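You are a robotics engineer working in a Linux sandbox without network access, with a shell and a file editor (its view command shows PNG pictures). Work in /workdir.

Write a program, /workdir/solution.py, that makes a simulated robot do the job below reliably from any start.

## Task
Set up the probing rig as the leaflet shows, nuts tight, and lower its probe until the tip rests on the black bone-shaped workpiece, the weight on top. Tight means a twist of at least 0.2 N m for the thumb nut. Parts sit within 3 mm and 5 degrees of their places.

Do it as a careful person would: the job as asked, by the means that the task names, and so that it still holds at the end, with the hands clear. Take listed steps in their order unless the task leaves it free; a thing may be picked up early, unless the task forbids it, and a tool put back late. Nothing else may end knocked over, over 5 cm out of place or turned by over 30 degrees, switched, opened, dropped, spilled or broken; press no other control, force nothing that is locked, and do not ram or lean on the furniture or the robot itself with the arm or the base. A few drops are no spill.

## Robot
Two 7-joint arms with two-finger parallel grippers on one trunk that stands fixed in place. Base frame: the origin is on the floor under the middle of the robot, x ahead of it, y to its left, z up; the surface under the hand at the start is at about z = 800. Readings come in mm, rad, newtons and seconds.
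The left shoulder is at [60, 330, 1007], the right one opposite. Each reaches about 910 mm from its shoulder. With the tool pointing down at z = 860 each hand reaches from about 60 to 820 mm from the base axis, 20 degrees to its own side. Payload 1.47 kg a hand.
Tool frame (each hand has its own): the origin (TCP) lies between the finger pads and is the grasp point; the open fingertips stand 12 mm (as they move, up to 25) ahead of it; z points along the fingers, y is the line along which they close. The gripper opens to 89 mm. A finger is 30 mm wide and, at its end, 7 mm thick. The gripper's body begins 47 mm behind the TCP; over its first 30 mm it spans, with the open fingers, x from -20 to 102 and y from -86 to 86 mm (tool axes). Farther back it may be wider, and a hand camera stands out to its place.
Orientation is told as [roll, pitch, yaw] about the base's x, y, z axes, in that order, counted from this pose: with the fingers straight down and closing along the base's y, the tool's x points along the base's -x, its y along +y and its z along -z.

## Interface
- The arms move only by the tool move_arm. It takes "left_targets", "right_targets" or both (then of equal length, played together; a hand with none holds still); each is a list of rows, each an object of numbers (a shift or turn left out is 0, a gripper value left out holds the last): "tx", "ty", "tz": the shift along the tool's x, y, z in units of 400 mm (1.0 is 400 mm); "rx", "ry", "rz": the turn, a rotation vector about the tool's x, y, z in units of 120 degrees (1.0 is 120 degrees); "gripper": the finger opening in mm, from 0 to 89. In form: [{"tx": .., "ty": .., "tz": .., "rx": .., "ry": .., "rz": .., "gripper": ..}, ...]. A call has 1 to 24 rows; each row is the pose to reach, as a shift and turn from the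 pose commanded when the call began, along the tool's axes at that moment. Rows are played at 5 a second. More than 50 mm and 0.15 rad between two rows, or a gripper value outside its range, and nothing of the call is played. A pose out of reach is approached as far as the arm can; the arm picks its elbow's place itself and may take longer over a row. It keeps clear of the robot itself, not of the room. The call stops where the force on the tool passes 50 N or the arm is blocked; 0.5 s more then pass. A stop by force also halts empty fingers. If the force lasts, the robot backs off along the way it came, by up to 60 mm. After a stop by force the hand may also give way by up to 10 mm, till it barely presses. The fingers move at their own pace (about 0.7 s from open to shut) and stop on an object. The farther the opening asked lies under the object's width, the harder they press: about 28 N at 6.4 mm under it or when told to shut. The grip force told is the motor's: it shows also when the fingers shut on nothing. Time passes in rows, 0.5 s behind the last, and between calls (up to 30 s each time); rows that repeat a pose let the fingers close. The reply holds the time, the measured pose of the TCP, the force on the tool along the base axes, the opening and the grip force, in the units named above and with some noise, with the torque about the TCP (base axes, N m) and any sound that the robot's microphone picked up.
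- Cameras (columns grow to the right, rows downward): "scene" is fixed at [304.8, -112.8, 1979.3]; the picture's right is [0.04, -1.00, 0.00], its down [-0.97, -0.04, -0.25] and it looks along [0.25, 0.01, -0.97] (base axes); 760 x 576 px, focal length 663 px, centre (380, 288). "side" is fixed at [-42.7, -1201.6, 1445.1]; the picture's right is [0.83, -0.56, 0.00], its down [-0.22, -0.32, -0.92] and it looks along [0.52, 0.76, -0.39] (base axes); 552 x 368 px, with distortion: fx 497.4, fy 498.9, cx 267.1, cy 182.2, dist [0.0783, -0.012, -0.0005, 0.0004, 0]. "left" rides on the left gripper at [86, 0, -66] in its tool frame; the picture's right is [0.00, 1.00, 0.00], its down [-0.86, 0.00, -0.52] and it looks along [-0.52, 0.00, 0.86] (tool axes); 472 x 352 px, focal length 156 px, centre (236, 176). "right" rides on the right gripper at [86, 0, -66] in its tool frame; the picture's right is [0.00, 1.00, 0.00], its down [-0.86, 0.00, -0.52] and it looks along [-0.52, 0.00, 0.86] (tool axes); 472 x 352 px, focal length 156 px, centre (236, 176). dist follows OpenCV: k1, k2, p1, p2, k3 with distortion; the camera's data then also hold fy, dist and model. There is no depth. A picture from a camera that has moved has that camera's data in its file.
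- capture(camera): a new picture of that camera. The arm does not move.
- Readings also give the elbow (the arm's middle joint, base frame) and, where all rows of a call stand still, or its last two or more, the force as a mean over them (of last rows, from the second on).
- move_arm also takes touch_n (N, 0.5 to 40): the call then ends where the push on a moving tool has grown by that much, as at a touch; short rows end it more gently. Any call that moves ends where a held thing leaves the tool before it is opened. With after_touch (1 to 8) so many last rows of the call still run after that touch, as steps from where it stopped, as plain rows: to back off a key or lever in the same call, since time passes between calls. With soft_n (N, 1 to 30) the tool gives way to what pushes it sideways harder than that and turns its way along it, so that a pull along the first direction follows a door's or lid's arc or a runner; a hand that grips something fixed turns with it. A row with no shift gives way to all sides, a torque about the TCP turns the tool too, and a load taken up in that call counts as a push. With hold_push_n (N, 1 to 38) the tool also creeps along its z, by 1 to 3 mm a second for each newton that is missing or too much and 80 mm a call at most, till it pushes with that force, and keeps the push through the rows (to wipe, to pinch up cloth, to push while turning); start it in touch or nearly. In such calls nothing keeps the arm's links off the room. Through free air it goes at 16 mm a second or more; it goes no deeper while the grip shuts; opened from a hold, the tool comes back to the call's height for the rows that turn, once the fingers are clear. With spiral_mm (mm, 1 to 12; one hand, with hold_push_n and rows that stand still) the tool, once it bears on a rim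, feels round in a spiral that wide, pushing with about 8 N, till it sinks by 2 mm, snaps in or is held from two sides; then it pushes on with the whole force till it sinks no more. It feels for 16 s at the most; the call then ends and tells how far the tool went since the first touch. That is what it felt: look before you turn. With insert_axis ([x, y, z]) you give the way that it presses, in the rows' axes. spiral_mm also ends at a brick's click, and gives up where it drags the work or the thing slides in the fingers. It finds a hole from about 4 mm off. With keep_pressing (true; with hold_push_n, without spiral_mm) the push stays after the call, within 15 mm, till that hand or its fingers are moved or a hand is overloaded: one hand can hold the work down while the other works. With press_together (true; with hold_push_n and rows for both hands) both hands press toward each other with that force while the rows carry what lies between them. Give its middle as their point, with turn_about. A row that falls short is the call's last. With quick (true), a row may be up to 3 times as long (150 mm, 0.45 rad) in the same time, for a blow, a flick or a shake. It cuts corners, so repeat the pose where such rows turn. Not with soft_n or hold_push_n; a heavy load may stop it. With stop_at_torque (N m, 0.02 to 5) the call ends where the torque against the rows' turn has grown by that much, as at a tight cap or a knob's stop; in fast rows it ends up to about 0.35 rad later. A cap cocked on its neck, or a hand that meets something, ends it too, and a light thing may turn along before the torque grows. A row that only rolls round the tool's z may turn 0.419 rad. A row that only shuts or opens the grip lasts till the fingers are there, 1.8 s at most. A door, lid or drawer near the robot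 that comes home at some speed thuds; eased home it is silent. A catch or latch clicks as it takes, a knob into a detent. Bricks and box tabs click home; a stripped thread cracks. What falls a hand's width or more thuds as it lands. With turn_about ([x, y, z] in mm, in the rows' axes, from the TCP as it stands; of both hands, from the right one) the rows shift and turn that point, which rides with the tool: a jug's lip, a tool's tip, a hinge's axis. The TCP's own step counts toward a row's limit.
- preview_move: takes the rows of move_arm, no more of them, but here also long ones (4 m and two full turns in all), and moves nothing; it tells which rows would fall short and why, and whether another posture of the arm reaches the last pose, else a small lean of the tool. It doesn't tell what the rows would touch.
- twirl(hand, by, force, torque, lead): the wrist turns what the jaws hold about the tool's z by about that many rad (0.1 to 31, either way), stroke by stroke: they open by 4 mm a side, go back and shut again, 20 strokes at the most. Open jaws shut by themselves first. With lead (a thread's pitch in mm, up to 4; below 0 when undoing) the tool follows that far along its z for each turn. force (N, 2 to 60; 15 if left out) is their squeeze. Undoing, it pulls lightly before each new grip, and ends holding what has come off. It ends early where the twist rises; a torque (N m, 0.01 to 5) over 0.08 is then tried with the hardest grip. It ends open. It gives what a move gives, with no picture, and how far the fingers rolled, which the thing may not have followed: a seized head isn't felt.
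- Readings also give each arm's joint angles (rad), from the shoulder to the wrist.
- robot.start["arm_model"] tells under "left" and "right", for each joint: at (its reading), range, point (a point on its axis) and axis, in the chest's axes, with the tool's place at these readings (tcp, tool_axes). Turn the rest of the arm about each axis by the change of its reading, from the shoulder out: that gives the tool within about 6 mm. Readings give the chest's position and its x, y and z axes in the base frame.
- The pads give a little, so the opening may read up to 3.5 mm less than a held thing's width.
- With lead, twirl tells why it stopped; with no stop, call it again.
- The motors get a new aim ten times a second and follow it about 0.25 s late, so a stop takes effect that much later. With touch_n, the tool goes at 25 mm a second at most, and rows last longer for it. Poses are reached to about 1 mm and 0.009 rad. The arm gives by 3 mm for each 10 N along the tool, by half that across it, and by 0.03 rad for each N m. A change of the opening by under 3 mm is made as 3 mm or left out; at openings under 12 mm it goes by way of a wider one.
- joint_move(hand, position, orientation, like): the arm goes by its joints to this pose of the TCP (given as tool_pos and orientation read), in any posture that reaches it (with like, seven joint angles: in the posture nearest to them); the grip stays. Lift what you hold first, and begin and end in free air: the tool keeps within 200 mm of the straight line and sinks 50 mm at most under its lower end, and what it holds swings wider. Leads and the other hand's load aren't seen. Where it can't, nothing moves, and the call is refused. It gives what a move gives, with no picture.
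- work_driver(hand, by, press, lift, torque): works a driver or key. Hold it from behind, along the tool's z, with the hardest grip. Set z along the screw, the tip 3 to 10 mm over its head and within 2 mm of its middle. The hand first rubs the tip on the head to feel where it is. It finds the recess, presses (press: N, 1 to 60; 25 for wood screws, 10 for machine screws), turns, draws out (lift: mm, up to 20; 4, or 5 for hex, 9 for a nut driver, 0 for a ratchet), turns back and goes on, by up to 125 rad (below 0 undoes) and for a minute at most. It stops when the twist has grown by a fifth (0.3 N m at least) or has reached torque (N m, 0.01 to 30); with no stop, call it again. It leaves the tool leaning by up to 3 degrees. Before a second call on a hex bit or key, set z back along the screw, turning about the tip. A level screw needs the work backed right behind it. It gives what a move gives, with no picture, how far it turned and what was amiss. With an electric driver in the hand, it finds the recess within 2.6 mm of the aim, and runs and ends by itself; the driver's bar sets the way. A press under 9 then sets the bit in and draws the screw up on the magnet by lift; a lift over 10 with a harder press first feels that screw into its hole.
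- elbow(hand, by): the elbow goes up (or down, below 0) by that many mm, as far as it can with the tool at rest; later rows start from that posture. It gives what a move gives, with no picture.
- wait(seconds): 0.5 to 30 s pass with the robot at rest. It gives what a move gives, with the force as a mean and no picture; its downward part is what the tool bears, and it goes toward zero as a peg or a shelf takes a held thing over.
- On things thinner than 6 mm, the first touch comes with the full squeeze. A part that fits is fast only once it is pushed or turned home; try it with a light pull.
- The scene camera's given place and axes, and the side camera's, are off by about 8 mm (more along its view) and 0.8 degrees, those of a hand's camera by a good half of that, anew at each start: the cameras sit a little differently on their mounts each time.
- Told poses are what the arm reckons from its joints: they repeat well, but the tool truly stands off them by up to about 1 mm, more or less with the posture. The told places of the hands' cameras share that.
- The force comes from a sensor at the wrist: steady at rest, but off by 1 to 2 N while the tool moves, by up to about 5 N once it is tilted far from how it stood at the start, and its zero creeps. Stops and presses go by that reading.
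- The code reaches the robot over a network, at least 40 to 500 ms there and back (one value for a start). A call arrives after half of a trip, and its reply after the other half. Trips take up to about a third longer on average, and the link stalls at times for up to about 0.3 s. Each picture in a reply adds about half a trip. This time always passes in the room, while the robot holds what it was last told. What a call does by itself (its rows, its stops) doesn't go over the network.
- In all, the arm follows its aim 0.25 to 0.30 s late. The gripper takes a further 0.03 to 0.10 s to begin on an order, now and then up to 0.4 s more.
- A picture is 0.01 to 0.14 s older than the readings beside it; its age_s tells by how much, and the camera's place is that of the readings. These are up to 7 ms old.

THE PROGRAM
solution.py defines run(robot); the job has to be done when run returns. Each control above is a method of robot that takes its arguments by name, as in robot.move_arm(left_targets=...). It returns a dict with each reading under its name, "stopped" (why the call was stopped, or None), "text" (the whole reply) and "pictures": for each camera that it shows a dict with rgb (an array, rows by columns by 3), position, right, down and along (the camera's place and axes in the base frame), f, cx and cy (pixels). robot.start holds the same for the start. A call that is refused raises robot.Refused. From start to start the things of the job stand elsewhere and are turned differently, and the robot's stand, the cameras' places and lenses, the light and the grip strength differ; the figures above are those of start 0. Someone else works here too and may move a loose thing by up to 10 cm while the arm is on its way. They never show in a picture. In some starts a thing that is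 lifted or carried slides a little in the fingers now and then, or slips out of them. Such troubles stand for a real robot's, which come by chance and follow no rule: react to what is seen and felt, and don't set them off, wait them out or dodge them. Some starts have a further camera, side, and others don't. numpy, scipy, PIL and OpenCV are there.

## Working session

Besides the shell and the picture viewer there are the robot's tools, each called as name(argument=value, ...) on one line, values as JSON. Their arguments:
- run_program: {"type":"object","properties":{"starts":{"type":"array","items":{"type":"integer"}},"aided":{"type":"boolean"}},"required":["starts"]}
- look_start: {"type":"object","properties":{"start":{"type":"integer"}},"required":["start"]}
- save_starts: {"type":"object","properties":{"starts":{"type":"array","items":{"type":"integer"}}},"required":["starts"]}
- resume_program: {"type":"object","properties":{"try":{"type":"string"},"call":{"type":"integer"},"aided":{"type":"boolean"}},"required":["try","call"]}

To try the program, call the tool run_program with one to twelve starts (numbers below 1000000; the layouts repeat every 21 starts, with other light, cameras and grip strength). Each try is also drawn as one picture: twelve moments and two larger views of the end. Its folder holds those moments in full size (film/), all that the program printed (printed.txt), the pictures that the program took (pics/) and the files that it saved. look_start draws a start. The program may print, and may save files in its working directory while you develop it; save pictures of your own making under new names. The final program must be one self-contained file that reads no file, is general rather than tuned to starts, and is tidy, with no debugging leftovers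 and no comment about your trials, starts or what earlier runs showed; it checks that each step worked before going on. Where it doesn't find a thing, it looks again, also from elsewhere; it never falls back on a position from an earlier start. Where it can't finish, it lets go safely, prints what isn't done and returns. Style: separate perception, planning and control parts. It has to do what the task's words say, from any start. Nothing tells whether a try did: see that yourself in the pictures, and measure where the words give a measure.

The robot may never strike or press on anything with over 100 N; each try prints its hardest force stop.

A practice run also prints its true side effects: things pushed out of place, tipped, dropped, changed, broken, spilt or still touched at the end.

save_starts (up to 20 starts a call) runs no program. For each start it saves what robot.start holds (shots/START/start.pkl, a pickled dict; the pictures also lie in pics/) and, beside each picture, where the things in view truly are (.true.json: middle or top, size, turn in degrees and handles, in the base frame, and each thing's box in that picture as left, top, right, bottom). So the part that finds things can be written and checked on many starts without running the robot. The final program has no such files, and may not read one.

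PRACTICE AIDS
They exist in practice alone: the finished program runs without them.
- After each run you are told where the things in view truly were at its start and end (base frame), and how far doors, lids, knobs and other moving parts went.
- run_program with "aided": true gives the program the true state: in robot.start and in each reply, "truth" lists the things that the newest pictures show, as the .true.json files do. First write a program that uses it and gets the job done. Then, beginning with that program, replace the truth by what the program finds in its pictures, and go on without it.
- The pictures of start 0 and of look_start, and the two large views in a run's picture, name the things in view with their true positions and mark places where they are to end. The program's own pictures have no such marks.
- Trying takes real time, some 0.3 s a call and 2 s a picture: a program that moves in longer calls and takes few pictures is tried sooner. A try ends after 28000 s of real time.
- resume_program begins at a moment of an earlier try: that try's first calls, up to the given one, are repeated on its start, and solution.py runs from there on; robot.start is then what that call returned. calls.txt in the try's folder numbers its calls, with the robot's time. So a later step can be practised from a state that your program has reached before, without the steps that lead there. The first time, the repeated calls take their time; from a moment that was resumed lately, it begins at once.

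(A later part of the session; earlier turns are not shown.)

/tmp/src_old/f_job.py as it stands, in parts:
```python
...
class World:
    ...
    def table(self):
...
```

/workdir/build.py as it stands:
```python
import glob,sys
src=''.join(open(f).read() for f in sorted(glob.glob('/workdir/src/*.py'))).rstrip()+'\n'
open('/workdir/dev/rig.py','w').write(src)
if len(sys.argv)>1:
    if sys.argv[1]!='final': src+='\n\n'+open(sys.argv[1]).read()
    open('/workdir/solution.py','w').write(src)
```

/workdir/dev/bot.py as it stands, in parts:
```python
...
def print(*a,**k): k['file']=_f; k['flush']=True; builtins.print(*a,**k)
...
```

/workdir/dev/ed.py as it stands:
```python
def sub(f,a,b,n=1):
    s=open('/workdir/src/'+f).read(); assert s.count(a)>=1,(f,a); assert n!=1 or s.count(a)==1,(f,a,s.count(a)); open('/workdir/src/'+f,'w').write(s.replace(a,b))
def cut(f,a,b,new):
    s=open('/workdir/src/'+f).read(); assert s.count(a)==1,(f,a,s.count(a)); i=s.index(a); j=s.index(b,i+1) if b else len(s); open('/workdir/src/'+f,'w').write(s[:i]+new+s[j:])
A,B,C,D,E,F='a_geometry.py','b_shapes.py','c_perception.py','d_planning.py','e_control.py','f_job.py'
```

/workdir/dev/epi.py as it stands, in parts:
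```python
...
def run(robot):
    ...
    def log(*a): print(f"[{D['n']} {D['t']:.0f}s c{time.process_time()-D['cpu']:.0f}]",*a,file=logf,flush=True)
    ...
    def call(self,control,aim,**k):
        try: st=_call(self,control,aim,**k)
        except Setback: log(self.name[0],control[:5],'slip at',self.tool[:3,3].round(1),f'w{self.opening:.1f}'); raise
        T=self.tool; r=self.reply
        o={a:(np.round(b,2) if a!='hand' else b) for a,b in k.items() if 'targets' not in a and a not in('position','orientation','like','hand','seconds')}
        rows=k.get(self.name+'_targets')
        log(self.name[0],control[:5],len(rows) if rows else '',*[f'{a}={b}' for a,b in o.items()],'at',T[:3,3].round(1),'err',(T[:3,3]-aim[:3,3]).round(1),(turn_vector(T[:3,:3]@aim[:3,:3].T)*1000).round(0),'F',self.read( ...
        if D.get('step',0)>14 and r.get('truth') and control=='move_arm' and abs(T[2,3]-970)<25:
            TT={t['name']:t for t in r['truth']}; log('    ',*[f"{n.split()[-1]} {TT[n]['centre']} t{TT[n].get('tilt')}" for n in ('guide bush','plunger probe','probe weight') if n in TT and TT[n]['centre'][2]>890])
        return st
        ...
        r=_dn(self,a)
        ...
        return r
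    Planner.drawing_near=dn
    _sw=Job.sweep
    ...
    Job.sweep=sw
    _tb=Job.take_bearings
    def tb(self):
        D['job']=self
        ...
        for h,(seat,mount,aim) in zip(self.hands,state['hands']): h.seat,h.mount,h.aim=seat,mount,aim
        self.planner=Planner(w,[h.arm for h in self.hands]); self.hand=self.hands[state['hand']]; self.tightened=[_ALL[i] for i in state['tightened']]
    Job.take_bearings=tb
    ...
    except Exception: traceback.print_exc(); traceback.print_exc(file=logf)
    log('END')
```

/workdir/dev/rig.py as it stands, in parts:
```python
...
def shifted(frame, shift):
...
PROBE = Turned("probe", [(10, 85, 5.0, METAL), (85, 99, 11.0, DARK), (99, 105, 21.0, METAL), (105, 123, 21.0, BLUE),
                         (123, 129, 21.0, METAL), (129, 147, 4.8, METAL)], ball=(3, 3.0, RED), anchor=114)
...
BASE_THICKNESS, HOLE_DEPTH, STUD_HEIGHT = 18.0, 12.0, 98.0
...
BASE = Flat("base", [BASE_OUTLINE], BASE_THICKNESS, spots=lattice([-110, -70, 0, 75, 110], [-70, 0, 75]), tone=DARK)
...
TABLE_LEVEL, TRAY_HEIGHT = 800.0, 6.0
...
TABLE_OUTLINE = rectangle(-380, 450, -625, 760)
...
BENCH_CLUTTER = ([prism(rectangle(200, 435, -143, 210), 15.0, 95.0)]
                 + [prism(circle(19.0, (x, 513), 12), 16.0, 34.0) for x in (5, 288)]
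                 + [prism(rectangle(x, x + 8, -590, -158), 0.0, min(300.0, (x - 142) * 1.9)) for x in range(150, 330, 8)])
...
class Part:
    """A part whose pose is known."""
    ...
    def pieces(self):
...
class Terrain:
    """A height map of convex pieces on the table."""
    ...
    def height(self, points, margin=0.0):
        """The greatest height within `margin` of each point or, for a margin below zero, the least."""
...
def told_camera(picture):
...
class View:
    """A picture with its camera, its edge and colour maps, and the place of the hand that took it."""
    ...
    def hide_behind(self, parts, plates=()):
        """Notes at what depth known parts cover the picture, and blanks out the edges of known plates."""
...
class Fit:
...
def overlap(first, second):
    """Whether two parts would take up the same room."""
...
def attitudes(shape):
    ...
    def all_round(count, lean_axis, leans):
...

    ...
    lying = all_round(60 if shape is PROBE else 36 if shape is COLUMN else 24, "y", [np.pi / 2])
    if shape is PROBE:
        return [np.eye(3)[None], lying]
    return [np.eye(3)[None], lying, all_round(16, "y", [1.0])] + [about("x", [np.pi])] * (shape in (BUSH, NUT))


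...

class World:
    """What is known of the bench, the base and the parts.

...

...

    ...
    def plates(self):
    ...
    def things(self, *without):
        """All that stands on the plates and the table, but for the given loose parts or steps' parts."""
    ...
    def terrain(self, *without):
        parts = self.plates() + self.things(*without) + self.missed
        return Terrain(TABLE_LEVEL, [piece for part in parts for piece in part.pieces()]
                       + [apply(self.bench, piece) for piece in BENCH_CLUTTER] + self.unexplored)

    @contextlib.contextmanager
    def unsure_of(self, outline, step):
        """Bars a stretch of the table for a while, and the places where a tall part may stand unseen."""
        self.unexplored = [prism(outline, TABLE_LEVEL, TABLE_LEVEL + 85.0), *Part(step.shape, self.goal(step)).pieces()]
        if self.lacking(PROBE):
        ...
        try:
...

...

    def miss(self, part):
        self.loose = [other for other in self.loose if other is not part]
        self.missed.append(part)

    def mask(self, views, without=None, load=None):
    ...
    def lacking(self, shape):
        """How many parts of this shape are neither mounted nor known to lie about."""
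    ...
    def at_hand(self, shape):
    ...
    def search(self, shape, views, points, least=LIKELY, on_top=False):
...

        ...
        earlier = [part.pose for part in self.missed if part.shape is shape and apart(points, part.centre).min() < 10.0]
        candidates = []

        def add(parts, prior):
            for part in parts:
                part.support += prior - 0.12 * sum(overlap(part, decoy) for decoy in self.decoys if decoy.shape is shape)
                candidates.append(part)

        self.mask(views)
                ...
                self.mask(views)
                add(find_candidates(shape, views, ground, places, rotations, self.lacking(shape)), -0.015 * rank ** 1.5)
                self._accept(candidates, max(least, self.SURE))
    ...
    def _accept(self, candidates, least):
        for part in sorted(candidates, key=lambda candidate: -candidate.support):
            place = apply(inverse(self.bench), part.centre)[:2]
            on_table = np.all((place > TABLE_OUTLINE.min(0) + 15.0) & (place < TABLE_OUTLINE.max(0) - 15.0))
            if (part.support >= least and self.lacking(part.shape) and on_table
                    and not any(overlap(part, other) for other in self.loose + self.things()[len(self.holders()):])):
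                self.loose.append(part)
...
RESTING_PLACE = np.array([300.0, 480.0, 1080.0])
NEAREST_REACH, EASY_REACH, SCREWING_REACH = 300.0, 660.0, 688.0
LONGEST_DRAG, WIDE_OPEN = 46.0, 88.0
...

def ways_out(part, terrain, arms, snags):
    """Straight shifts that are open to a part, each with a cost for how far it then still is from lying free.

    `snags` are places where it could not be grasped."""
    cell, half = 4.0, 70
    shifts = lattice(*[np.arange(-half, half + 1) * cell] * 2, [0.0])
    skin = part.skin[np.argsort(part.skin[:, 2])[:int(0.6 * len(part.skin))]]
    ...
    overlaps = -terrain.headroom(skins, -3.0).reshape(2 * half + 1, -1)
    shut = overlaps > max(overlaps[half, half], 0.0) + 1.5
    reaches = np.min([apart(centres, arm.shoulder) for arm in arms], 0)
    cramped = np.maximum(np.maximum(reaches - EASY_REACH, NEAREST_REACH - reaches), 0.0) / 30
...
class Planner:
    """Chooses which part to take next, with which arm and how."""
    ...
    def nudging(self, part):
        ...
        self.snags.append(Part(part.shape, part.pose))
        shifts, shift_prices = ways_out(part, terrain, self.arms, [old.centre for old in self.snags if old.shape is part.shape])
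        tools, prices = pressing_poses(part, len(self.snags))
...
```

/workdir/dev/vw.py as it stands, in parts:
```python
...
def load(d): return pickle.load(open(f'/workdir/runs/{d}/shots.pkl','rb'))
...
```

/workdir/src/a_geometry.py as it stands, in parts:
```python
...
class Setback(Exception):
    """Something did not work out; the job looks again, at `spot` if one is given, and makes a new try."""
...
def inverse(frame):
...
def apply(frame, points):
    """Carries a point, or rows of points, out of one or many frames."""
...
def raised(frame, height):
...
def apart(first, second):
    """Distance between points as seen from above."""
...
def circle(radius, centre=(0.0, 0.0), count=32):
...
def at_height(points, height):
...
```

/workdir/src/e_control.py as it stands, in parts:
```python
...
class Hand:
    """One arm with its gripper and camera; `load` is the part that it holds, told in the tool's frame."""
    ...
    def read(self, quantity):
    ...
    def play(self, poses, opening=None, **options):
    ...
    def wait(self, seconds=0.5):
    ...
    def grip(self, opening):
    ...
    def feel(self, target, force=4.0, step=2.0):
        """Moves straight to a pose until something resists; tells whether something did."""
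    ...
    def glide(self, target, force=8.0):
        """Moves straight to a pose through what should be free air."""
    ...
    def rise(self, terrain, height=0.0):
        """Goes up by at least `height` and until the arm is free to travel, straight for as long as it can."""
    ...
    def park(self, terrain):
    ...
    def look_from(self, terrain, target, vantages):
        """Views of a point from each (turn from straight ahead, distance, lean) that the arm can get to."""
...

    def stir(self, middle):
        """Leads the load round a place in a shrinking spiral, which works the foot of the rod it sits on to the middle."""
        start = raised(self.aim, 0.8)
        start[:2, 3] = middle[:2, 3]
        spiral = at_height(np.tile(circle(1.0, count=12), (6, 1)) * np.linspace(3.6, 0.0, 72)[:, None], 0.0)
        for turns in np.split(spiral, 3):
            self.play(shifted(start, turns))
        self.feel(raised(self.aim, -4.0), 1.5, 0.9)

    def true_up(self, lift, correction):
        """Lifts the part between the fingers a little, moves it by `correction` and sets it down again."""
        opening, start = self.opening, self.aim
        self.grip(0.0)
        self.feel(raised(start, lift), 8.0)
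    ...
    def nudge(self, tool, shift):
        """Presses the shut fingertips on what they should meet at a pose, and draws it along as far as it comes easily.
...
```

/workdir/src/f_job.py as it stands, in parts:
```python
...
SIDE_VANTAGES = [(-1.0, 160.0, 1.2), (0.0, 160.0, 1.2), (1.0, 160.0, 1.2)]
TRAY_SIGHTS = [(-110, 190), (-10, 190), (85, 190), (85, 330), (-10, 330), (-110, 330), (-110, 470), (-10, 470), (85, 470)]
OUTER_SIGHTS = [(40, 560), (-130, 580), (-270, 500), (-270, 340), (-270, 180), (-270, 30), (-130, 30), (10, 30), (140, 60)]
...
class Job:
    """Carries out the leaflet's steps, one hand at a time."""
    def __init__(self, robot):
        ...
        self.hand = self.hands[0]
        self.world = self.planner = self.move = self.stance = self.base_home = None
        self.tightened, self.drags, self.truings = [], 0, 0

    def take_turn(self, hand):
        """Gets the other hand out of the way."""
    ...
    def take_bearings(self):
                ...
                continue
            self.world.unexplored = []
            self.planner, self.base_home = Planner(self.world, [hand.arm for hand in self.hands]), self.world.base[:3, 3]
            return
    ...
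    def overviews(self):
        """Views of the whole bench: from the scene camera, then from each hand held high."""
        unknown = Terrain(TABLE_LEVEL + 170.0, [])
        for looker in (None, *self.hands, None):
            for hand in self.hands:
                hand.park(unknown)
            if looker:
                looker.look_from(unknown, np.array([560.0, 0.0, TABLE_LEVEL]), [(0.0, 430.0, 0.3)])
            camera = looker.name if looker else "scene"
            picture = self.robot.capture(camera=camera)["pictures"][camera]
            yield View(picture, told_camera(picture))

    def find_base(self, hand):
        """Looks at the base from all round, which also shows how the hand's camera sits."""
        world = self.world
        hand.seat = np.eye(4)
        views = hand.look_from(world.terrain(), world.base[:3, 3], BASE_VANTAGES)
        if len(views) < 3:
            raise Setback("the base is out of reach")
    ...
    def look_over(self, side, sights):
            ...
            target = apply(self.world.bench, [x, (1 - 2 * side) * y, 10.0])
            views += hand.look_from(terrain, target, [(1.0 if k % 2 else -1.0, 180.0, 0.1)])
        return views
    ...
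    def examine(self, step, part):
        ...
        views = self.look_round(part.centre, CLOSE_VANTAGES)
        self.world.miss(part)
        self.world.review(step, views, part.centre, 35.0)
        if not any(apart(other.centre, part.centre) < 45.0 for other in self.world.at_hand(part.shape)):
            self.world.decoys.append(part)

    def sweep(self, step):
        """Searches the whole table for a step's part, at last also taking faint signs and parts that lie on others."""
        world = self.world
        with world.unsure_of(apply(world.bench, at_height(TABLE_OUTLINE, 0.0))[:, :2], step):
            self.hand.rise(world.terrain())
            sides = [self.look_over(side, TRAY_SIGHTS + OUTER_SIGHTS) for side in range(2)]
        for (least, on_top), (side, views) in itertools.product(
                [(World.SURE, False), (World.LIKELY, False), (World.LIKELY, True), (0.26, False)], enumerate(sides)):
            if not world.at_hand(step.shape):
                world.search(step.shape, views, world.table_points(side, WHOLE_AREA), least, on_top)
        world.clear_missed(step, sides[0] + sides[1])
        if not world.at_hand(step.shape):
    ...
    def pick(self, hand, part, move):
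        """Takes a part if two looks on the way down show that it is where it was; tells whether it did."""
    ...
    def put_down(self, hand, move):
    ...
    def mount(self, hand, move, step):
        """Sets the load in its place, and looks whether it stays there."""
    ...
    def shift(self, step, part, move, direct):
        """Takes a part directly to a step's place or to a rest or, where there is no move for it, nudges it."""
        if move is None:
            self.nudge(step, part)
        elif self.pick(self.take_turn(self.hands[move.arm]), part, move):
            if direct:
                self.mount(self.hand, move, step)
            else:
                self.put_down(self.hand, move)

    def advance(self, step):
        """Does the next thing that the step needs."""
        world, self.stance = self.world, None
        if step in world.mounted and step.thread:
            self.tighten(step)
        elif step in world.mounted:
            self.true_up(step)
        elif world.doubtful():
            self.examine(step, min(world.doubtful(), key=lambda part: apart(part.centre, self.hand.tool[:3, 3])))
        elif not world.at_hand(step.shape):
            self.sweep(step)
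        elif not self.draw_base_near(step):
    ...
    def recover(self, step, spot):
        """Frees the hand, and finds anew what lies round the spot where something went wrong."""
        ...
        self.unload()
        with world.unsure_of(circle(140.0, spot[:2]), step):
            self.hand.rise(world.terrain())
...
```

```bash
cd /workdir && cat dev/u1.py; python3 lg.py 028_start6 1254 1276 | grep -E "REVIEW|fit"; PYTHONPATH=dev python3 - <<'X'
from ed import *
sub(C,'''    if shape is PROBE:
        return [np.eye(3)[None], lying]
''','''    if shape is PROBE:
        return [np.eye(3)[None], lying] + [all_round(48, "y", [lean]) for lean in (1.35, 1.15, 0.95, 0.75, 0.55, 0.35, 1.8, 2.0)]
''')
sub(C,"-0.015 * rank ** 1.5)","-0.015 * min(rank, 3) ** 1.5)")
sub(C,'''        candidates = []

        def add(parts, prior):
            for part in parts:
                part.support += prior - 0.12 * sum(overlap(part, decoy) for decoy in self.decoys if decoy.shape is shape)
                candidates.append(part)
''','''        foreign = Terrain(TABLE_LEVEL, [piece for plate in self.plates()[:2] for piece in plate.pieces()] + self.clutter())
        candidates = []

        def add(parts, prior):
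            for part in parts:
                part.support += prior - 0.12 * sum(overlap(part, decoy) for decoy in self.decoys if decoy.shape is shape)
                part.support -= 0.1 * (foreign.height(part.centre) > TABLE_LEVEL)
                if self.on_table(part.centre, 15.0) and foreign.height(part.centre) < TABLE_LEVEL + 25.0:
                    candidates.append(part)
''')
sub(C,'''            place = apply(inverse(self.bench), part.centre)[:2]
            on_table = np.all((place > TABLE_OUTLINE.min(0) + 15.0) & (place < TABLE_OUTLINE.max(0) - 15.0))
            if (part.support >= least and self.lacking(part.shape) and on_table
''','''            if (part.support >= least and self.lacking(part.shape)
''')
sub(C,'''        return Terrain(TABLE_LEVEL, [piece for part in parts for piece in part.pieces()]
                       + [apply(self.bench, piece) for piece in BENCH_CLUTTER] + self.unexplored)
''','''        return Terrain(TABLE_LEVEL, [piece for part in parts for piece in part.pieces()] + self.clutter() + self.unexplored)

    def clutter(self):
        """The room that is taken by things that do not belong to the job."""
        return [apply(self.bench, piece) for piece in BENCH_CLUTTER]

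    def on_table(self, points, margin):
        places = apply(inverse(self.bench), points)[..., :2]
        return np.all((places > TABLE_OUTLINE.min(0) + margin) & (places < TABLE_OUTLINE.max(0) - margin), -1)
''')
sub(C,'''class World:
''','''def changed_places(before, after, known):
    """Places on the table where a fixed camera's picture has changed, but for the known parts; the plainest first."""
    after.hide_behind(known)
    excused = cv2.dilate(np.uint8(np.isfinite(after.depth)), np.ones((25, 25))) > 0
    change = np.abs(cv2.GaussianBlur(after.image - before.image, (0, 0), 0.7)).max(2)
    change = cv2.GaussianBlur(np.maximum(change - 3.0 * np.median(change) - 6.0, 0.0) * ~excused, (0, 0), 4.0)
    rows, columns = np.nonzero((change == cv2.dilate(change, np.ones((61, 61)))) & (change > 0.4))
    order = np.argsort(-change[rows, columns])
    rays = np.c_[(np.c_[columns, rows][order] - after.centre) / after.focal, np.ones(len(rows))] @ after.camera[:3, :3].T
    return after.eye + rays * (TABLE_LEVEL + 12.0 - after.eye[2]) / rays[:, 2:]


class World:
''')
sub(C,'''    def miss(self, part):
        self.loose = [other for other in self.loose if other is not part]
        self.missed.append(part)
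''','''    def miss(self, part, decoy=False):
        self.loose = [other for other in self.loose if other is not part]
        self.missed.append(part)
        if decoy:
            self.decoys.append(part)

    def snapshot(self):
        """Copies of the base and of all things as they stand now."""
        return [copy.copy(part) for part in [Part(BASE, raised(self.base, -BASE_THICKNESS)), *self.things()]]
''')
sub(D,'''def ways_out(part, terrain, arms, snags):
    """Straight shifts that are open to a part, each with a cost for how far it then still is from lying free.

    `snags` are places where it could not be grasped."""
    cell, half = 4.0, 70
''','''def ways_out(part, world, arms, snags):
    """Straight shifts that are open to a part, each with a cost for how far it then still is from lying free.

    `snags` are places where it could not be grasped."""
    terrain, cell, half = world.terrain(part), 4.0, 70
''')
sub(D,'''    shut = overlaps > max(overlaps[half, half], 0.0) + 1.5
''','''    brink = ~world.on_table(centres, 50.0 + part.shape.size / 2) & world.on_table(part.centre, 50.0 + part.shape.size / 2)
    shut = (overlaps > max(overlaps[half, half], 0.0) + 1.5) | brink.reshape(overlaps.shape)
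''')
sub(D,"ways_out(part, terrain, self.arms, [old","ways_out(part, self.world, self.arms, [old")
sub(F,'''            world.miss(part)
            if hand.opening < 3.0:
                world.decoys.append(part)
''','''            world.miss(part, decoy=hand.opening < 3.0)
''')
sub(F,'''        world.miss(part)
        hand.glide(raised(hand.aim, 20.0), 20.0)
        if not met:
            world.decoys.append(part)
''','''        world.miss(part, decoy=not met)
        hand.glide(raised(hand.aim, 20.0), 20.0)
        if not met:
''')
cut(F,'''        if move is None:
            self.nudge(step, part)''','''    def advance''','''        try:
            if move is None:
                self.nudge(step, part)
            elif self.pick(self.take_turn(self.hands[move.arm]), part, move):
                if direct:
                    self.mount(self.hand, move, step)
                else:
                    self.put_down(self.hand, move)
        except Setback as setback:
            at_fault = setback.spot is None or apart(setback.spot, part.centre) < 1.0
            if at_fault and part in self.world.loose and part.support < World.SURE:
                self.world.miss(part, decoy=True)
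            raise

''')
sub(F,'''        self.world = self.planner = self.move = self.stance = self.base_home = None
        self.tightened, self.drags, self.truings = [], 0, 0
''','''        self.world = self.planner = self.move = self.stance = self.base_home = self.first_scene = None
        self.tightened, self.first_things, self.drags, self.truings, self.sweeps = [], [], 0, 0, 0
''')
sub(F,'''            self.world.unexplored = []
''','''            self.world.unexplored, self.first_things = [], self.world.snapshot()
''')
cut(F,'''        unknown = Terrain(TABLE_LEVEL + 170.0, [])''','''    def find_base''','''        unknown = Terrain(TABLE_LEVEL + 170.0, [])
        self.first_scene = self.overview(unknown)
        yield self.first_scene
        for looker in (*self.hands, None):
            yield self.overview(unknown, looker)

    def overview(self, terrain, looker=None):
        for hand in sorted(self.hands, key=lambda hand: hand is not self.hand):
            hand.park(terrain)
        if looker:
            looker.look_from(terrain, np.array([560.0, 0.0, TABLE_LEVEL]), [(0.0, 430.0, 0.3)])
        camera = looker.name if looker else "scene"
        picture = self.robot.capture(camera=camera)["pictures"][camera]
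        return View(picture, told_camera(picture))

''')
sub(F,'''            views += hand.look_from(terrain, target, [(1.0 if k % 2 else -1.0, 180.0, 0.1)])''','''            turned, lean = SWEEP_VANTAGES[self.sweeps % len(SWEEP_VANTAGES)]
            views += hand.look_from(terrain, target, [(turned if k % 2 else -turned, 180.0, lean)])''')
sub(F,'''TRAY_SIGHTS = [''','''SWEEP_VANTAGES = [(1.0, 0.1), (-1.0, 0.1), (0.3, 0.45), (-1.8, 0.3)]
TRAY_SIGHTS = [''')
sub(F,'''    def sweep(self, step):
        """Searches the whole table for a step's part, at last also taking faint signs and parts that lie on others."""
        world = self.world
        with world.unsure_of(apply(world.bench, at_height(TABLE_OUTLINE, 0.0))[:, :2], step):
            self.hand.rise(world.terrain())
            sides''','''    def seek(self, step):
        """Looks for a step's part wherever the scene camera shows something new, and then all over the table."""
        world = self.world
        with world.unsure_of(step):
            self.hand.rise(world.terrain())
            scene = self.overview(world.terrain())
        spots = [spot for spot in changed_places(self.first_scene, scene, self.first_things + world.snapshot())
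                 if world.on_table(spot, -10.0) and min(apart(spot, hand.arm.shoulder) for hand in self.hands) < FARTHEST_REACH]
        for spot in spots[:4]:
            if not world.at_hand(step.shape):
                self.recover(step, spot)
        if step not in world.mounted and not world.at_hand(step.shape):
            self.sweep(step)

    def sweep(self, step):
        """Searches the whole table for a step's part, at last also taking faint signs and parts that lie on others."""
        world = self.world
        self.sweeps += 1
        with world.unsure_of(step):
            self.hand.rise(world.terrain())
            sides''')
sub(F,'''        if not world.at_hand(step.shape):
            raise Setback(f"the {step.shape.name} was not found"''','''        if not world.at_hand(step.shape):
            world.decoys = [decoy for decoy in world.decoys if decoy.shape is not step.shape]
            raise Setback(f"the {step.shape.name} was not found"''')
sub(F,'''        elif not world.at_hand(step.shape):
            self.sweep(step)''','''        elif not world.at_hand(step.shape):
            self.seek(step)''')
sub(F,"world.unsure_of(circle(140.0, spot[:2]), step)","world.unsure_of(step, spot)")
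sub(C,'''    def unsure_of(self, outline, step):
        """Bars a stretch of the table for a while, and the places where a tall part may stand unseen."""
''','''    def unsure_of(self, step, spot=None):
        """Bars the table round a spot, or all of it, for a while, and the places where a tall part may stand unseen."""
        outline = apply(self.bench, at_height(TABLE_OUTLINE, 0.0))[:, :2] if spot is None else circle(140.0, spot[:2])
''')
sub(D,"NEAREST_REACH, EASY_REACH, SCREWING_REACH = 300.0, 660.0, 688.0","NEAREST_REACH, EASY_REACH, SCREWING_REACH, FARTHEST_REACH = 300.0, 660.0, 688.0, 900.0")
X
sed -n 20,34p src/a_geometry.py; python3 build.py
```

```text
from dv import *
import re
def group(run,n,k):
    N=[m for m in ns(run) if m<=n][-k:]; return [lv(run,m) for m in N]
def terr(v,p):
    T=[t for t in v.truth or [] if NAMES.get(t['name']) is p.shape]
    if not T: return ''
    c=apply(p.pose,[0,0,p.shape.height/2]) if p.shape.round else p.centre
    t=min(T,key=lambda t:np.linalg.norm(c-t['centre'])); return f"err {(c-t['centre']).round(1)} t{t['tilt']} yaw {np.degrees(heading(p.pose)):.0f}/{t['yaw']}"
def reviews(run):
    for l in open(rd(run)+'/log.txt'):
        m=re.match(r'\[(\d+) .*REVIEW \[([^\]]*)\] (\S+) (\d+) views',l)
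        if m: yield int(m[1]),np.array(m[2].split(),float),float(m[3]),int(m[4])
if __name__=='__main__':
    run=sys.argv[1]; shape=SH[[s for s in SH if s.startswith(sys.argv[2])][0]]
    for n,spot,reach,k in reviews(run):
        if str(n) not in sys.argv[3:]: continue
        V=group(run,n,k); w=V[-1].world; w.loose=[p for p in w.loose if p.shape is not shape]; w.missed=[]; w.decoys=[]; t=time.time()
        pts=spot+lattice(*[spaced(-reach,reach,4.0)]*2,[0.0]); w.search(shape,V,pts[apart(pts,spot)<=reach],0.2)
        print(n,k,[f'{p.centre.round(0)} t{np.degrees(tilt(p.pose)):.0f} {p.support:.2f} {terr(V[-1],p)}' for p in w.at_hand(shape)],'%.0fs'%(time.time()-t),flush=True)
1275 fit _fit_base base p sup 0.90 seen 1682 moved [0.6 -0.7 -0] [0 -0 4] TRUTH [-0.3 -0.5] yaw -85.69/-86.0
1275 fit fit_mounted probe sup 0.27 seen 2550 moved [-0.3 0.2 0.2] [-10 -4 -0] TRUTH [31.8 22.8 18] tilt 19.5/24
1275 REVIEW [691 -27 833] 150.0 5 views; new: lacking ['prob']
class Setback(Exception):
    """Something did not work out; the job looks again, at `spot` if one is given, and makes a new try."""

    def __init__(self, reason, spot=None):
        super().__init__(reason)
        self.spot = spot


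# ======================================================================================================================
# Geometry
# ======================================================================================================================

UP = np.array([0.0, 0.0, 1.0])
FINGERS_DOWN = np.diag([-1.0, 1.0, -1.0])
```

```bash
cd /workdir/dev && time python3 u1.py 028_start6 probe 1275 1446 && python3 dv.py 028_start6 f0 1266 1272
```

```text
1275 5 ['[669. -42. 923.] t24 0.57 err [ 0.3  0.4 -0.5] t24 yaw 36/75.0'] 11s
1446 5 ['[669. -42. 923.] t23 0.56 err [ 0.1  1.1 -0.4] t24 yaw 31/75.0'] 11s
real	0m23.712s
user	0m23.829s
sys	0m0.270s
```

View /workdir/pics/a.png

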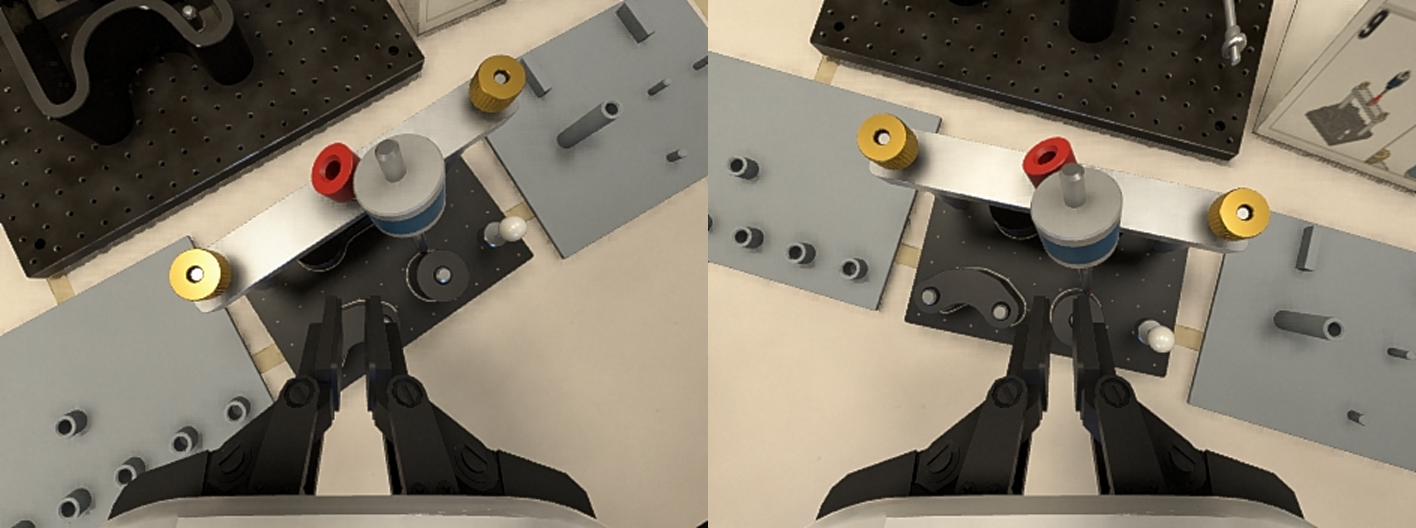

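```bash
cd /workdir && python3 - <<'X'
s=open('dev/epi.py').read()
s=s.replace("""    _tb=Job.take_bearings
""","""    _cp=changed_places
    def cp(a,b,known):
        r=_cp(a,b,known); log('NOTE changes',*[p[:2].round(0) for p in r[:7]]); cv2.imwrite(f"dbg/diff{D['n']}.png",np.hstack([b.image[...,::-1],np.abs(a.image-b.image)*5])); return r
    G['changed_places']=cp
    _tb=Job.take_bearings
""")
s=s.replace("""self.planner=Planner(w,[h.arm for h in self.hands]);""","""pic=start['pictures']['scene']; self.first_scene=View(pic,told_camera(pic)); self.planner=Planner(w,[h.arm for h in self.hands]);""")
s=s.replace("""    log('END')""","""    for k in range(cfg.get('linger',0)):
        T={t['name']:t for t in robot.capture(camera='scene').get('truth') or []}; log('NOTE linger',*[f"{n.split()[-1]} {T[n]['centre']} t{T[n].get('tilt')}" for n in ('guide bush','plunger probe','probe weight') if n in T]); robot.wait(seconds=30)
    log('END')""")
open('dev/epi.py','w').write(s)
X
python3 build.py dev/epi.py; echo '{"resume":["026_start14:16","026_start18:16","026_start11:16","026_start17:16"],"linger":4}' > cfg.json
```

```text
(no output)
```

resume_program(try="026_start18", call=803, aided=true)

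```text
start 18: the program ran to its end; ended at 1458 s after 60 calls; force stops 0; side effects: none; picture: runs/030_start18/film.png
truly, at the start (base frame, mm): probing base middle [535.0, -26.0, 858.0], turned -92.0 degrees; locating dowel middle [604.0, 419.0, 821.0], turned 164.0 degrees; locating dowel middle [470.0, 240.0, 827.0], turned 129.0 degrees; locating dowel middle [464.0, 364.0, 827.0], turned 104.0 degrees; locating dowel middle [493.0, 346.0, 827.0], turned 176.0 degrees; locating dowel middle [553.0, 253.0, 827.0], turned 27.0 degrees; bone-shaped workpiece middle [630.0, 329.0, 819.0], turned -90.0 degrees; bowed workpiece middle [628.0, 185.0, 819.0], turned -90.0 degrees; round workpiece middle [541.0, 325.0, 819.0], turned 25.0 degrees; datum ball middle [547.0, 390.0, 834.0], turned 61.0 degrees; bridge column middle [586.0, -379.0, 842.0], turned -106.0 degrees; bridge column middle [497.0, -295.0, 842.0], turned 145.0 degrees; probe bridge middle [631.0, -333.0, 822.0], turned -92.0 degrees; guide bush middle [623.0, -165.0, 814.0], turned -174.0 degrees; plunger probe middle [491.0, -222.0, 827.0], turned -146.0 degrees; probe weight middle [525.0, -478.0, 812.0], turned 132.0 degrees
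truly, at the end (base frame, mm): probing base middle [535.0, -26.0, 858.0], turned -92.0 degrees; locating dowel middle [489.0, -56.0, 827.0], turned 134.0 degrees; locating dowel middle [487.0, 68.0, 827.0], turned 113.0 degrees; locating dowel middle [577.0, 13.0, 827.0], turned 44.0 degrees; locating dowel middle [484.0, 8.0, 827.0], turned 146.0 degrees; locating dowel middle [574.0, -67.0, 827.0], turned 102.0 degrees; bone-shaped workpiece middle [576.0, -23.0, 831.0], turned -92.0 degrees; bowed workpiece middle [493.0, 38.0, 831.0], turned -93.0 degrees; round workpiece middle [489.0, -56.0, 831.0], turned 55.0 degrees; datum ball middle [486.0, -122.0, 835.0], turned 17.0 degrees; bridge column middle [571.0, -127.0, 854.0], turned -88.0 degrees; bridge column middle [579.0, 73.0, 854.0], turned 176.0 degrees; probe bridge middle [574.0, -27.0, 896.0], turned -92.0 degrees; guide bush middle [575.0, -27.0, 904.0], turned 174.0 degrees; plunger probe middle [576.0, -27.0, 917.0], turned 111.0 degrees; probe weight middle [579.0, -28.0, 981.0], turned -178.0 degrees
The rig is set up.
```

```bash
cd /workdir; python3 lg.py 030 815 900 | cut -c1-200
```

```text
##### runs/030_start18
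815 r m 4 t12.0 at [523.7 -480.6 850.9] err [-0.2 0.3 0.1] [2 -2 5] F [0.5 1 -2.2] w48.1 
819 r m 5 t8.0 at [572.9 -30.9 1037.7] err [-0.3 -0.1 0.1] [0 0 0] F [0.8 1.4 -2] w48.1 
821 load TRUTH [-0.2 -1.1 -0.2] tilt 0.0/2
821 fit _fit_base base p sup 0.84 seen 620 moved [0.1 -0.2 -0] [-0 -0 -2] TRUTH [0 -0.1] yaw -92.38/-92.0
821 fit fit_mounted probe sup 0.60 seen 571 moved [-1.6 1.5 0.1] [-5 -2 -0] TRUTH [0.3 0.2 0.9] tilt 2.5/2
822 r m 2 t8.0 at [571.4 -29.1 1030.1] err [-0.4 0.2 0.2] [0 0 4] F [0.6 1.1 -1.9] w48.1 
823 r m 5 t4.0 at [571.8 -29.1 1021.8] err [0 0.2 -0.1] [0 0 3] F [0.7 1.1 -2.1] w48.1 
824 r m 5 t3.0 at [572.1 -29.1 1011.9] err [0.3 0.2 0] [0 0 3] F [0.5 0.9 -1.9] w48.1 
825 r m 24 t1.5 at [571.4 -29 1001.8] err [-0.4 0.3 10.9] [0 0 3] F [0.3 0.8 -2.2] w48.1 STOP touch 
826 r m 24 at [577.9 -29.5 1002.4] err [0.5 -0.5 -0.2] [0 0 0] F [0.5 1.1 -2] w48.1 
827 r m 24 at [576.6 -28.5 1002] err [0.2 -0.1 -0.6] [0 0 0] F [0.4 1 -2.2] w48.1 
828 r m 24 at [576 -28.3 1002.6] err [0.7 -0.5 0] [0 0 0] F [0.5 0.7 -2.2] w48.1 
829 r m 5 t1.5 at [576 -28.1 1000.8] err [0.7 -0.3 2.2] [0 0 0] F [0.5 1 -2.4] w48.1 STOP touch 
830 r m 2 at [576 -28.1 1000.8] err [0 0 0] [0 0 0] F [1 1.2 -0.2] w59.7 
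831 r m 3 t8.0 at [575.8 -28 1015.1] err [-0.2 0.1 0.3] [0 0 1] F [0.5 0.7 -0.1] w59.7 
834 r m 7 t12.0 at [575.3 -28.3 1049.6] err [-0.7 -0.2 -0.2] [0 0 1] F [0.7 1 -0.3] w59.7 
854 fit _fit_base base p sup 0.76 seen 1615 moved [0 0.3 -0] [0 -0 2] TRUTH [0.1 0.2] yaw -92.25/-92.0
854 fit fit_mounted weight sup 0.58 seen 1189 moved [0.7 -0 -0.1] [21 -35 -0] TRUTH [0.5 0.3 -1.1] tilt 3.3/3
854 fit fit_mounted probe sup 0.52 seen 1665 moved [0.5 0.7 0] [-8 -25 -0] TRUTH [0.3 0.5 0.6] tilt 3.3/3
854 fit fit_mounted weight sup 0.58 seen 1221 moved [0.1 -0.1 -0.1] [9 57 0] TRUTH [0.2 0.2 -1] tilt 2.4/3
854 NOTE tilt 3.3/3 [3.2 -1]
855 NOTE linger bush [575.0, -27.0, 904.0] t3 probe [576.0, -27.0, 917.0] t3 weight [579.0, -28.0, 981.0] t3
855 NOTE linger bush [575.0, -27.0, 904.0] t3 probe [576.0, -27.0, 917.0] t3 weight [579.0, -28.0, 981.0] t3
855 NOTE linger bush [575.0, -27.0, 904.0] t3 probe [576.0, -27.0, 917.0] t3 weight [579.0, -28.0, 981.0] t3
855 NOTE linger bush [575.0, -27.0, 904.0] t3 probe [576.0, -27.0, 917.0] t3 weight [579.0, -28.0, 981.0] t3
855 END
```

```bash
cd /workdir && sed -i 's/abs(T\[2,3\]-970)<25/abs(T[2,3]-1000)<55/' dev/epi.py && cat >> dev/epi.py <<'X'
X
python3 - <<'X'
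s=open('/workdir/dev/epi.py').read()
s=s.replace("""    _cp=changed_places
""","""    if cfg.get('exec'): exec(open(cfg['exec']).read(),G)
    _cp=changed_places
""")
s=s.replace("""f"{n.split()[-1]} {TT[n]['centre']} t{TT[n].get('tilt')}" for""","""f"{n.split()[-1]} {[round(x) for x in TT[n]['centre']]} t{TT[n].get('tilt')}" for""")
open('/workdir/dev/epi.py','w').write(s)
open('/workdir/dev/x1.py','w').write('''
def stir(self, middle):
    start = raised(self.aim, 0.8)
    start[:2, 3] = middle[:2, 3]
    _log('middle', middle[:3,3])
    spiral = at_height(np.tile(circle(1.0, count=12), (6, 1)) * np.linspace(3.6, 0.0, 72)[:, None], 0.0)
    for turns in np.split(spiral, 12):
        self.play(shifted(start, turns))
    self.feel(raised(self.aim, -4.0), 1.5, 0.9)
    for w in (52,55): self.grip(w)
    for k in range(3): self.play([self.aim]*5)
Hand.stir=stir
''')
X
python3 build.py dev/epi.py; echo '{"resume":["026_start14:16","026_start18:16","026_start11:16","026_start17:16"],"exec":"/workdir/dev/x1.py"}' > cfg.json
```

```text
(no output)
```

resume_program(try="026_start18", call=803, aided=true)

```text
start 18: the program ran to its end; ended at 1348 s after 66 calls; force stops 0; side effects: none; picture: runs/031_start18/film.png
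truly, at the start (base frame, mm): probing base middle [535.0, -26.0, 858.0], turned -92.0 degrees; locating dowel middle [604.0, 419.0, 821.0], turned 164.0 degrees; locating dowel middle [470.0, 240.0, 827.0], turned 129.0 degrees; locating dowel middle [464.0, 364.0, 827.0], turned 104.0 degrees; locating dowel middle [493.0, 346.0, 827.0], turned 176.0 degrees; locating dowel middle [553.0, 253.0, 827.0], turned 27.0 degrees; bone-shaped workpiece middle [630.0, 329.0, 819.0], turned -90.0 degrees; bowed workpiece middle [628.0, 185.0, 819.0], turned -90.0 degrees; round workpiece middle [541.0, 325.0, 819.0], turned 25.0 degrees; datum ball middle [547.0, 390.0, 834.0], turned 61.0 degrees; bridge column middle [586.0, -379.0, 842.0], turned -106.0 degrees; bridge column middle [497.0, -295.0, 842.0], turned 145.0 degrees; probe bridge middle [631.0, -333.0, 822.0], turned -92.0 degrees; guide bush middle [623.0, -165.0, 814.0], turned -174.0 degrees; plunger probe middle [491.0, -222.0, 827.0], turned -146.0 degrees; probe weight middle [525.0, -478.0, 812.0], turned 132.0 degrees
truly, at the end (base frame, mm): probing base middle [535.0, -26.0, 858.0], turned -92.0 degrees; locating dowel middle [489.0, -56.0, 827.0], turned 134.0 degrees; locating dowel middle [487.0, 68.0, 827.0], turned 113.0 degrees; locating dowel middle [577.0, 13.0, 827.0], turned 44.0 degrees; locating dowel middle [484.0, 8.0, 827.0], turned 146.0 degrees; bone-shaped workpiece middle [576.0, -23.0, 831.0], turned -92.0 degrees; bowed workpiece middle [493.0, 38.0, 831.0], turned -93.0 degrees; round workpiece middle [489.0, -56.0, 831.0], turned 55.0 degrees; datum ball middle [486.0, -122.0, 835.0], turned 17.0 degrees; bridge column middle [571.0, -127.0, 854.0], turned -88.0 degrees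; bridge column middle [579.0, 73.0, 854.0], turned 176.0 degrees; probe bridge middle [574.0, -27.0, 896.0], turned -92.0 degrees; guide bush middle [575.0, -27.0, 904.0], turned 169.0 degrees; plunger probe middle [576.0, -27.0, 917.0], turned 119.0 degrees; probe weight middle [577.0, -29.0, 981.0], turned -178.0 degrees; thumb nut middle [571.0, -127.0, 910.0], turned -12.0 degrees
The rig is set up.
```

```bash
cd /workdir; python3 lg.py 031 821 900 | cut -c1-140 | sed 's/ err.*//' 
```

```text
##### runs/031_start18
821 load TRUTH [-0.9 -0.8 0.2] tilt 0.2/2
821 fit _fit_base base p sup 0.84 seen 612 moved [0.1 -0.4 -0] [-0 -0 -1] TRUTH [0.1 -0.3] yaw -92.35/-92.0
821 fit fit_mounted probe sup 0.61 seen 574 moved [-1.6 1.6 0.1] [-4 -2 -0] TRUTH [0.4 0.1 0.9] tilt 2.5/2
822 r m 2 t8.0 at [571.9 -29.3 1029.7]
822 bush [574, -27, 904] t2 probe [573, -27, 917] t2 weight [573, -29, 1010] t2
823 r m 5 t4.0 at [571.7 -29.6 1021.8]
823 bush [574, -27, 904] t2 probe [573, -27, 917] t2 weight [572, -29, 1002] t2
824 r m 5 t3.0 at [572 -29.5 1011.2]
824 bush [574, -27, 903] t0 probe [574, -27, 917] t2 weight [572, -29, 992] t2
825 r m 24 t1.5 at [571.7 -29.5 1001.7]
825 bush [574, -27, 903] t0 probe [574, -27, 917] t2 weight [572, -29, 982] t2
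825 middle [575.18 -28.04 999.65]
826 r m 6 at [572.2 -26.6 1002.2]
826 bush [574, -26, 904] t1 probe [573, -26, 917] t0 weight [573, -26, 983] t2
827 r m 6 at [578 -29.2 1002.2]
827 bush [575, -27, 904] t2 probe [576, -27, 917] t2 weight [579, -28, 982] t2
828 r m 6 at [572.7 -26.8 1002.6]
828 bush [574, -26, 904] t0 probe [574, -26, 917] t0 weight [573, -26, 983] t2
829 r m 6 at [577.2 -29.6 1002.7]
829 bush [575, -27, 904] t2 probe [576, -27, 917] t2 weight [578, -29, 983] t2
830 r m 6 at [573 -27 1001.7]
830 bush [574, -26, 903] t0 probe [574, -26, 917] t0 weight [574, -26, 982] t2
831 r m 6 at [576.4 -29.4 1002.3]
831 bush [575, -27, 903] t0 probe [575, -27, 917] t2 weight [577, -29, 983] t2
832 r m 6 at [573.5 -27 1002.7]
832 bush [574, -26, 903] t0 probe [574, -26, 917] t0 weight [574, -26, 983] t2
833 r m 6 at [576.4 -28.8 1002.1]
833 bush [575, -27, 903] t0 probe [575, -27, 917] t2 weight [577, -28, 983] t2
834 r m 6 at [574.7 -27.4 1002.5]
834 bush [575, -26, 903] t0 probe [575, -26, 917] t1 weight [575, -27, 983] t2
835 r m 6 at [575.2 -28.4 1002.3]
835 bush [574, -27, 903] t0 probe [575, -27, 917] t1 weight [576, -28, 983] t2
836 r m 6 at [574.9 -27.6 1002.1]
836 bush [574, -27, 903] t0 probe [575, -27, 917] t1 weight [576, -27, 982] t2
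837 r m 6 at [574.9 -27.6 1002.3]
837 bush [574, -27, 903] t0 probe [575, -27, 917] t1 weight [576, -27, 983] t2
838 r m 5 t1.5 at [575 -27.7 1000.7]
838 bush [575, -27, 903] t0 probe [575, -27, 917] t1 weight [576, -27, 981] t2
839 r m 2 at [575 -27.7 1000.7]
839 bush [574, -27, 904] t1 probe [575, -28, 917] t2 weight [576, -29, 981] t2
840 r m 2 at [575 -27.7 1000.7]
840 bush [575, -27, 904] t2 probe [576, -27, 917] t2 weight [577, -29, 981] t2
841 r m 5 at [575 -27.6 1000.7]
841 bush [575, -27, 904] t2 probe [576, -27, 917] t2 weight [577, -29, 981] t2
842 r m 5 at [575 -27.7 1000.7]
842 bush [575, -27, 904] t2 probe [576, -27, 917] t2 weight [577, -29, 981] t2
843 r m 5 at [575 -27.7 1000.7]
843 bush [575, -27, 904] t2 probe [576, -27, 917] t2 weight [577, -29, 981] t2
844 r m 2 at [575 -27.7 1000.7]
844 bush [575, -27, 904] t2 probe [576, -27, 917] t2 weight [577, -29, 981] t2
845 r m 3 t8.0 at [575 -27.9 1013.9]
845 bush [575, -27, 904] t2 probe [576, -27, 917] t2 weight [577, -29, 981] t2
848 r m 7 t12.0 at [574.7 -28.1 1048.2]
848 bush [575, -27, 904] t2 probe [576, -27, 917] t2 weight [577, -29, 981] t2
868 fit _fit_base base p sup 0.75 seen 1641 moved [0 0.4 -0] [0 -0 1] TRUTH [0.1 0.1] yaw -92.29/-92.0
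868 fit fit_mounted weight sup 0.57 seen 1230 moved [0.4 -0.2 0] [20 -39 -0] TRUTH [1.3 0.3 -0.9] tilt 2.5/2
868 fit fit_mounted probe sup 0.51 seen 1679 moved [0.8 0.1 0.1] [-1 -12 -0] TRUTH [-0.3 0.1 0.7] tilt 2.4/2
868 fit fit_mounted weight sup 0.57 seen 1293 moved [-0.4 -0.8 -0.8] [15 27 -0] TRUTH [1.2 0.3 -0.8] tilt 1.8/2
868 NOTE tilt 2.4/2 [2.3 -0.9]
869 END
```

```bash
cd /workdir && ls start0 start0/pics shots/0 shots/0/pics; python3 - <<'X'
import json
d=json.load(open('/workdir/shots/0/pics/000_scene.true.json'))
print(type(d), d.keys() if isinstance(d,dict) else len(d))
for t in (d if isinstance(d,list) else list(d.values())[0]):
    if 'dowel' not in t['name']: print(t)
X
```

```text
shots/0:
pics
start.pkl

shots/0/pics:
000_left.json
000_left.png
000_left.true.json
000_right.json
000_right.png
000_right.true.json
000_scene.json
000_scene.png
000_scene.true.json
000_side.json
000_side.png
000_side.true.json

start0:
pics

start0/pics:
000_left.json
000_left.png
000_right.json
000_right.png
000_scene.json
000_scene.png
000_side.json
000_side.png
<class 'dict'> dict_keys(['time_s', 'things'])Traceback (most recent call last):
  File "<stdin>", line 4, in <module>
TypeError: 'float' object is not iterable
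```

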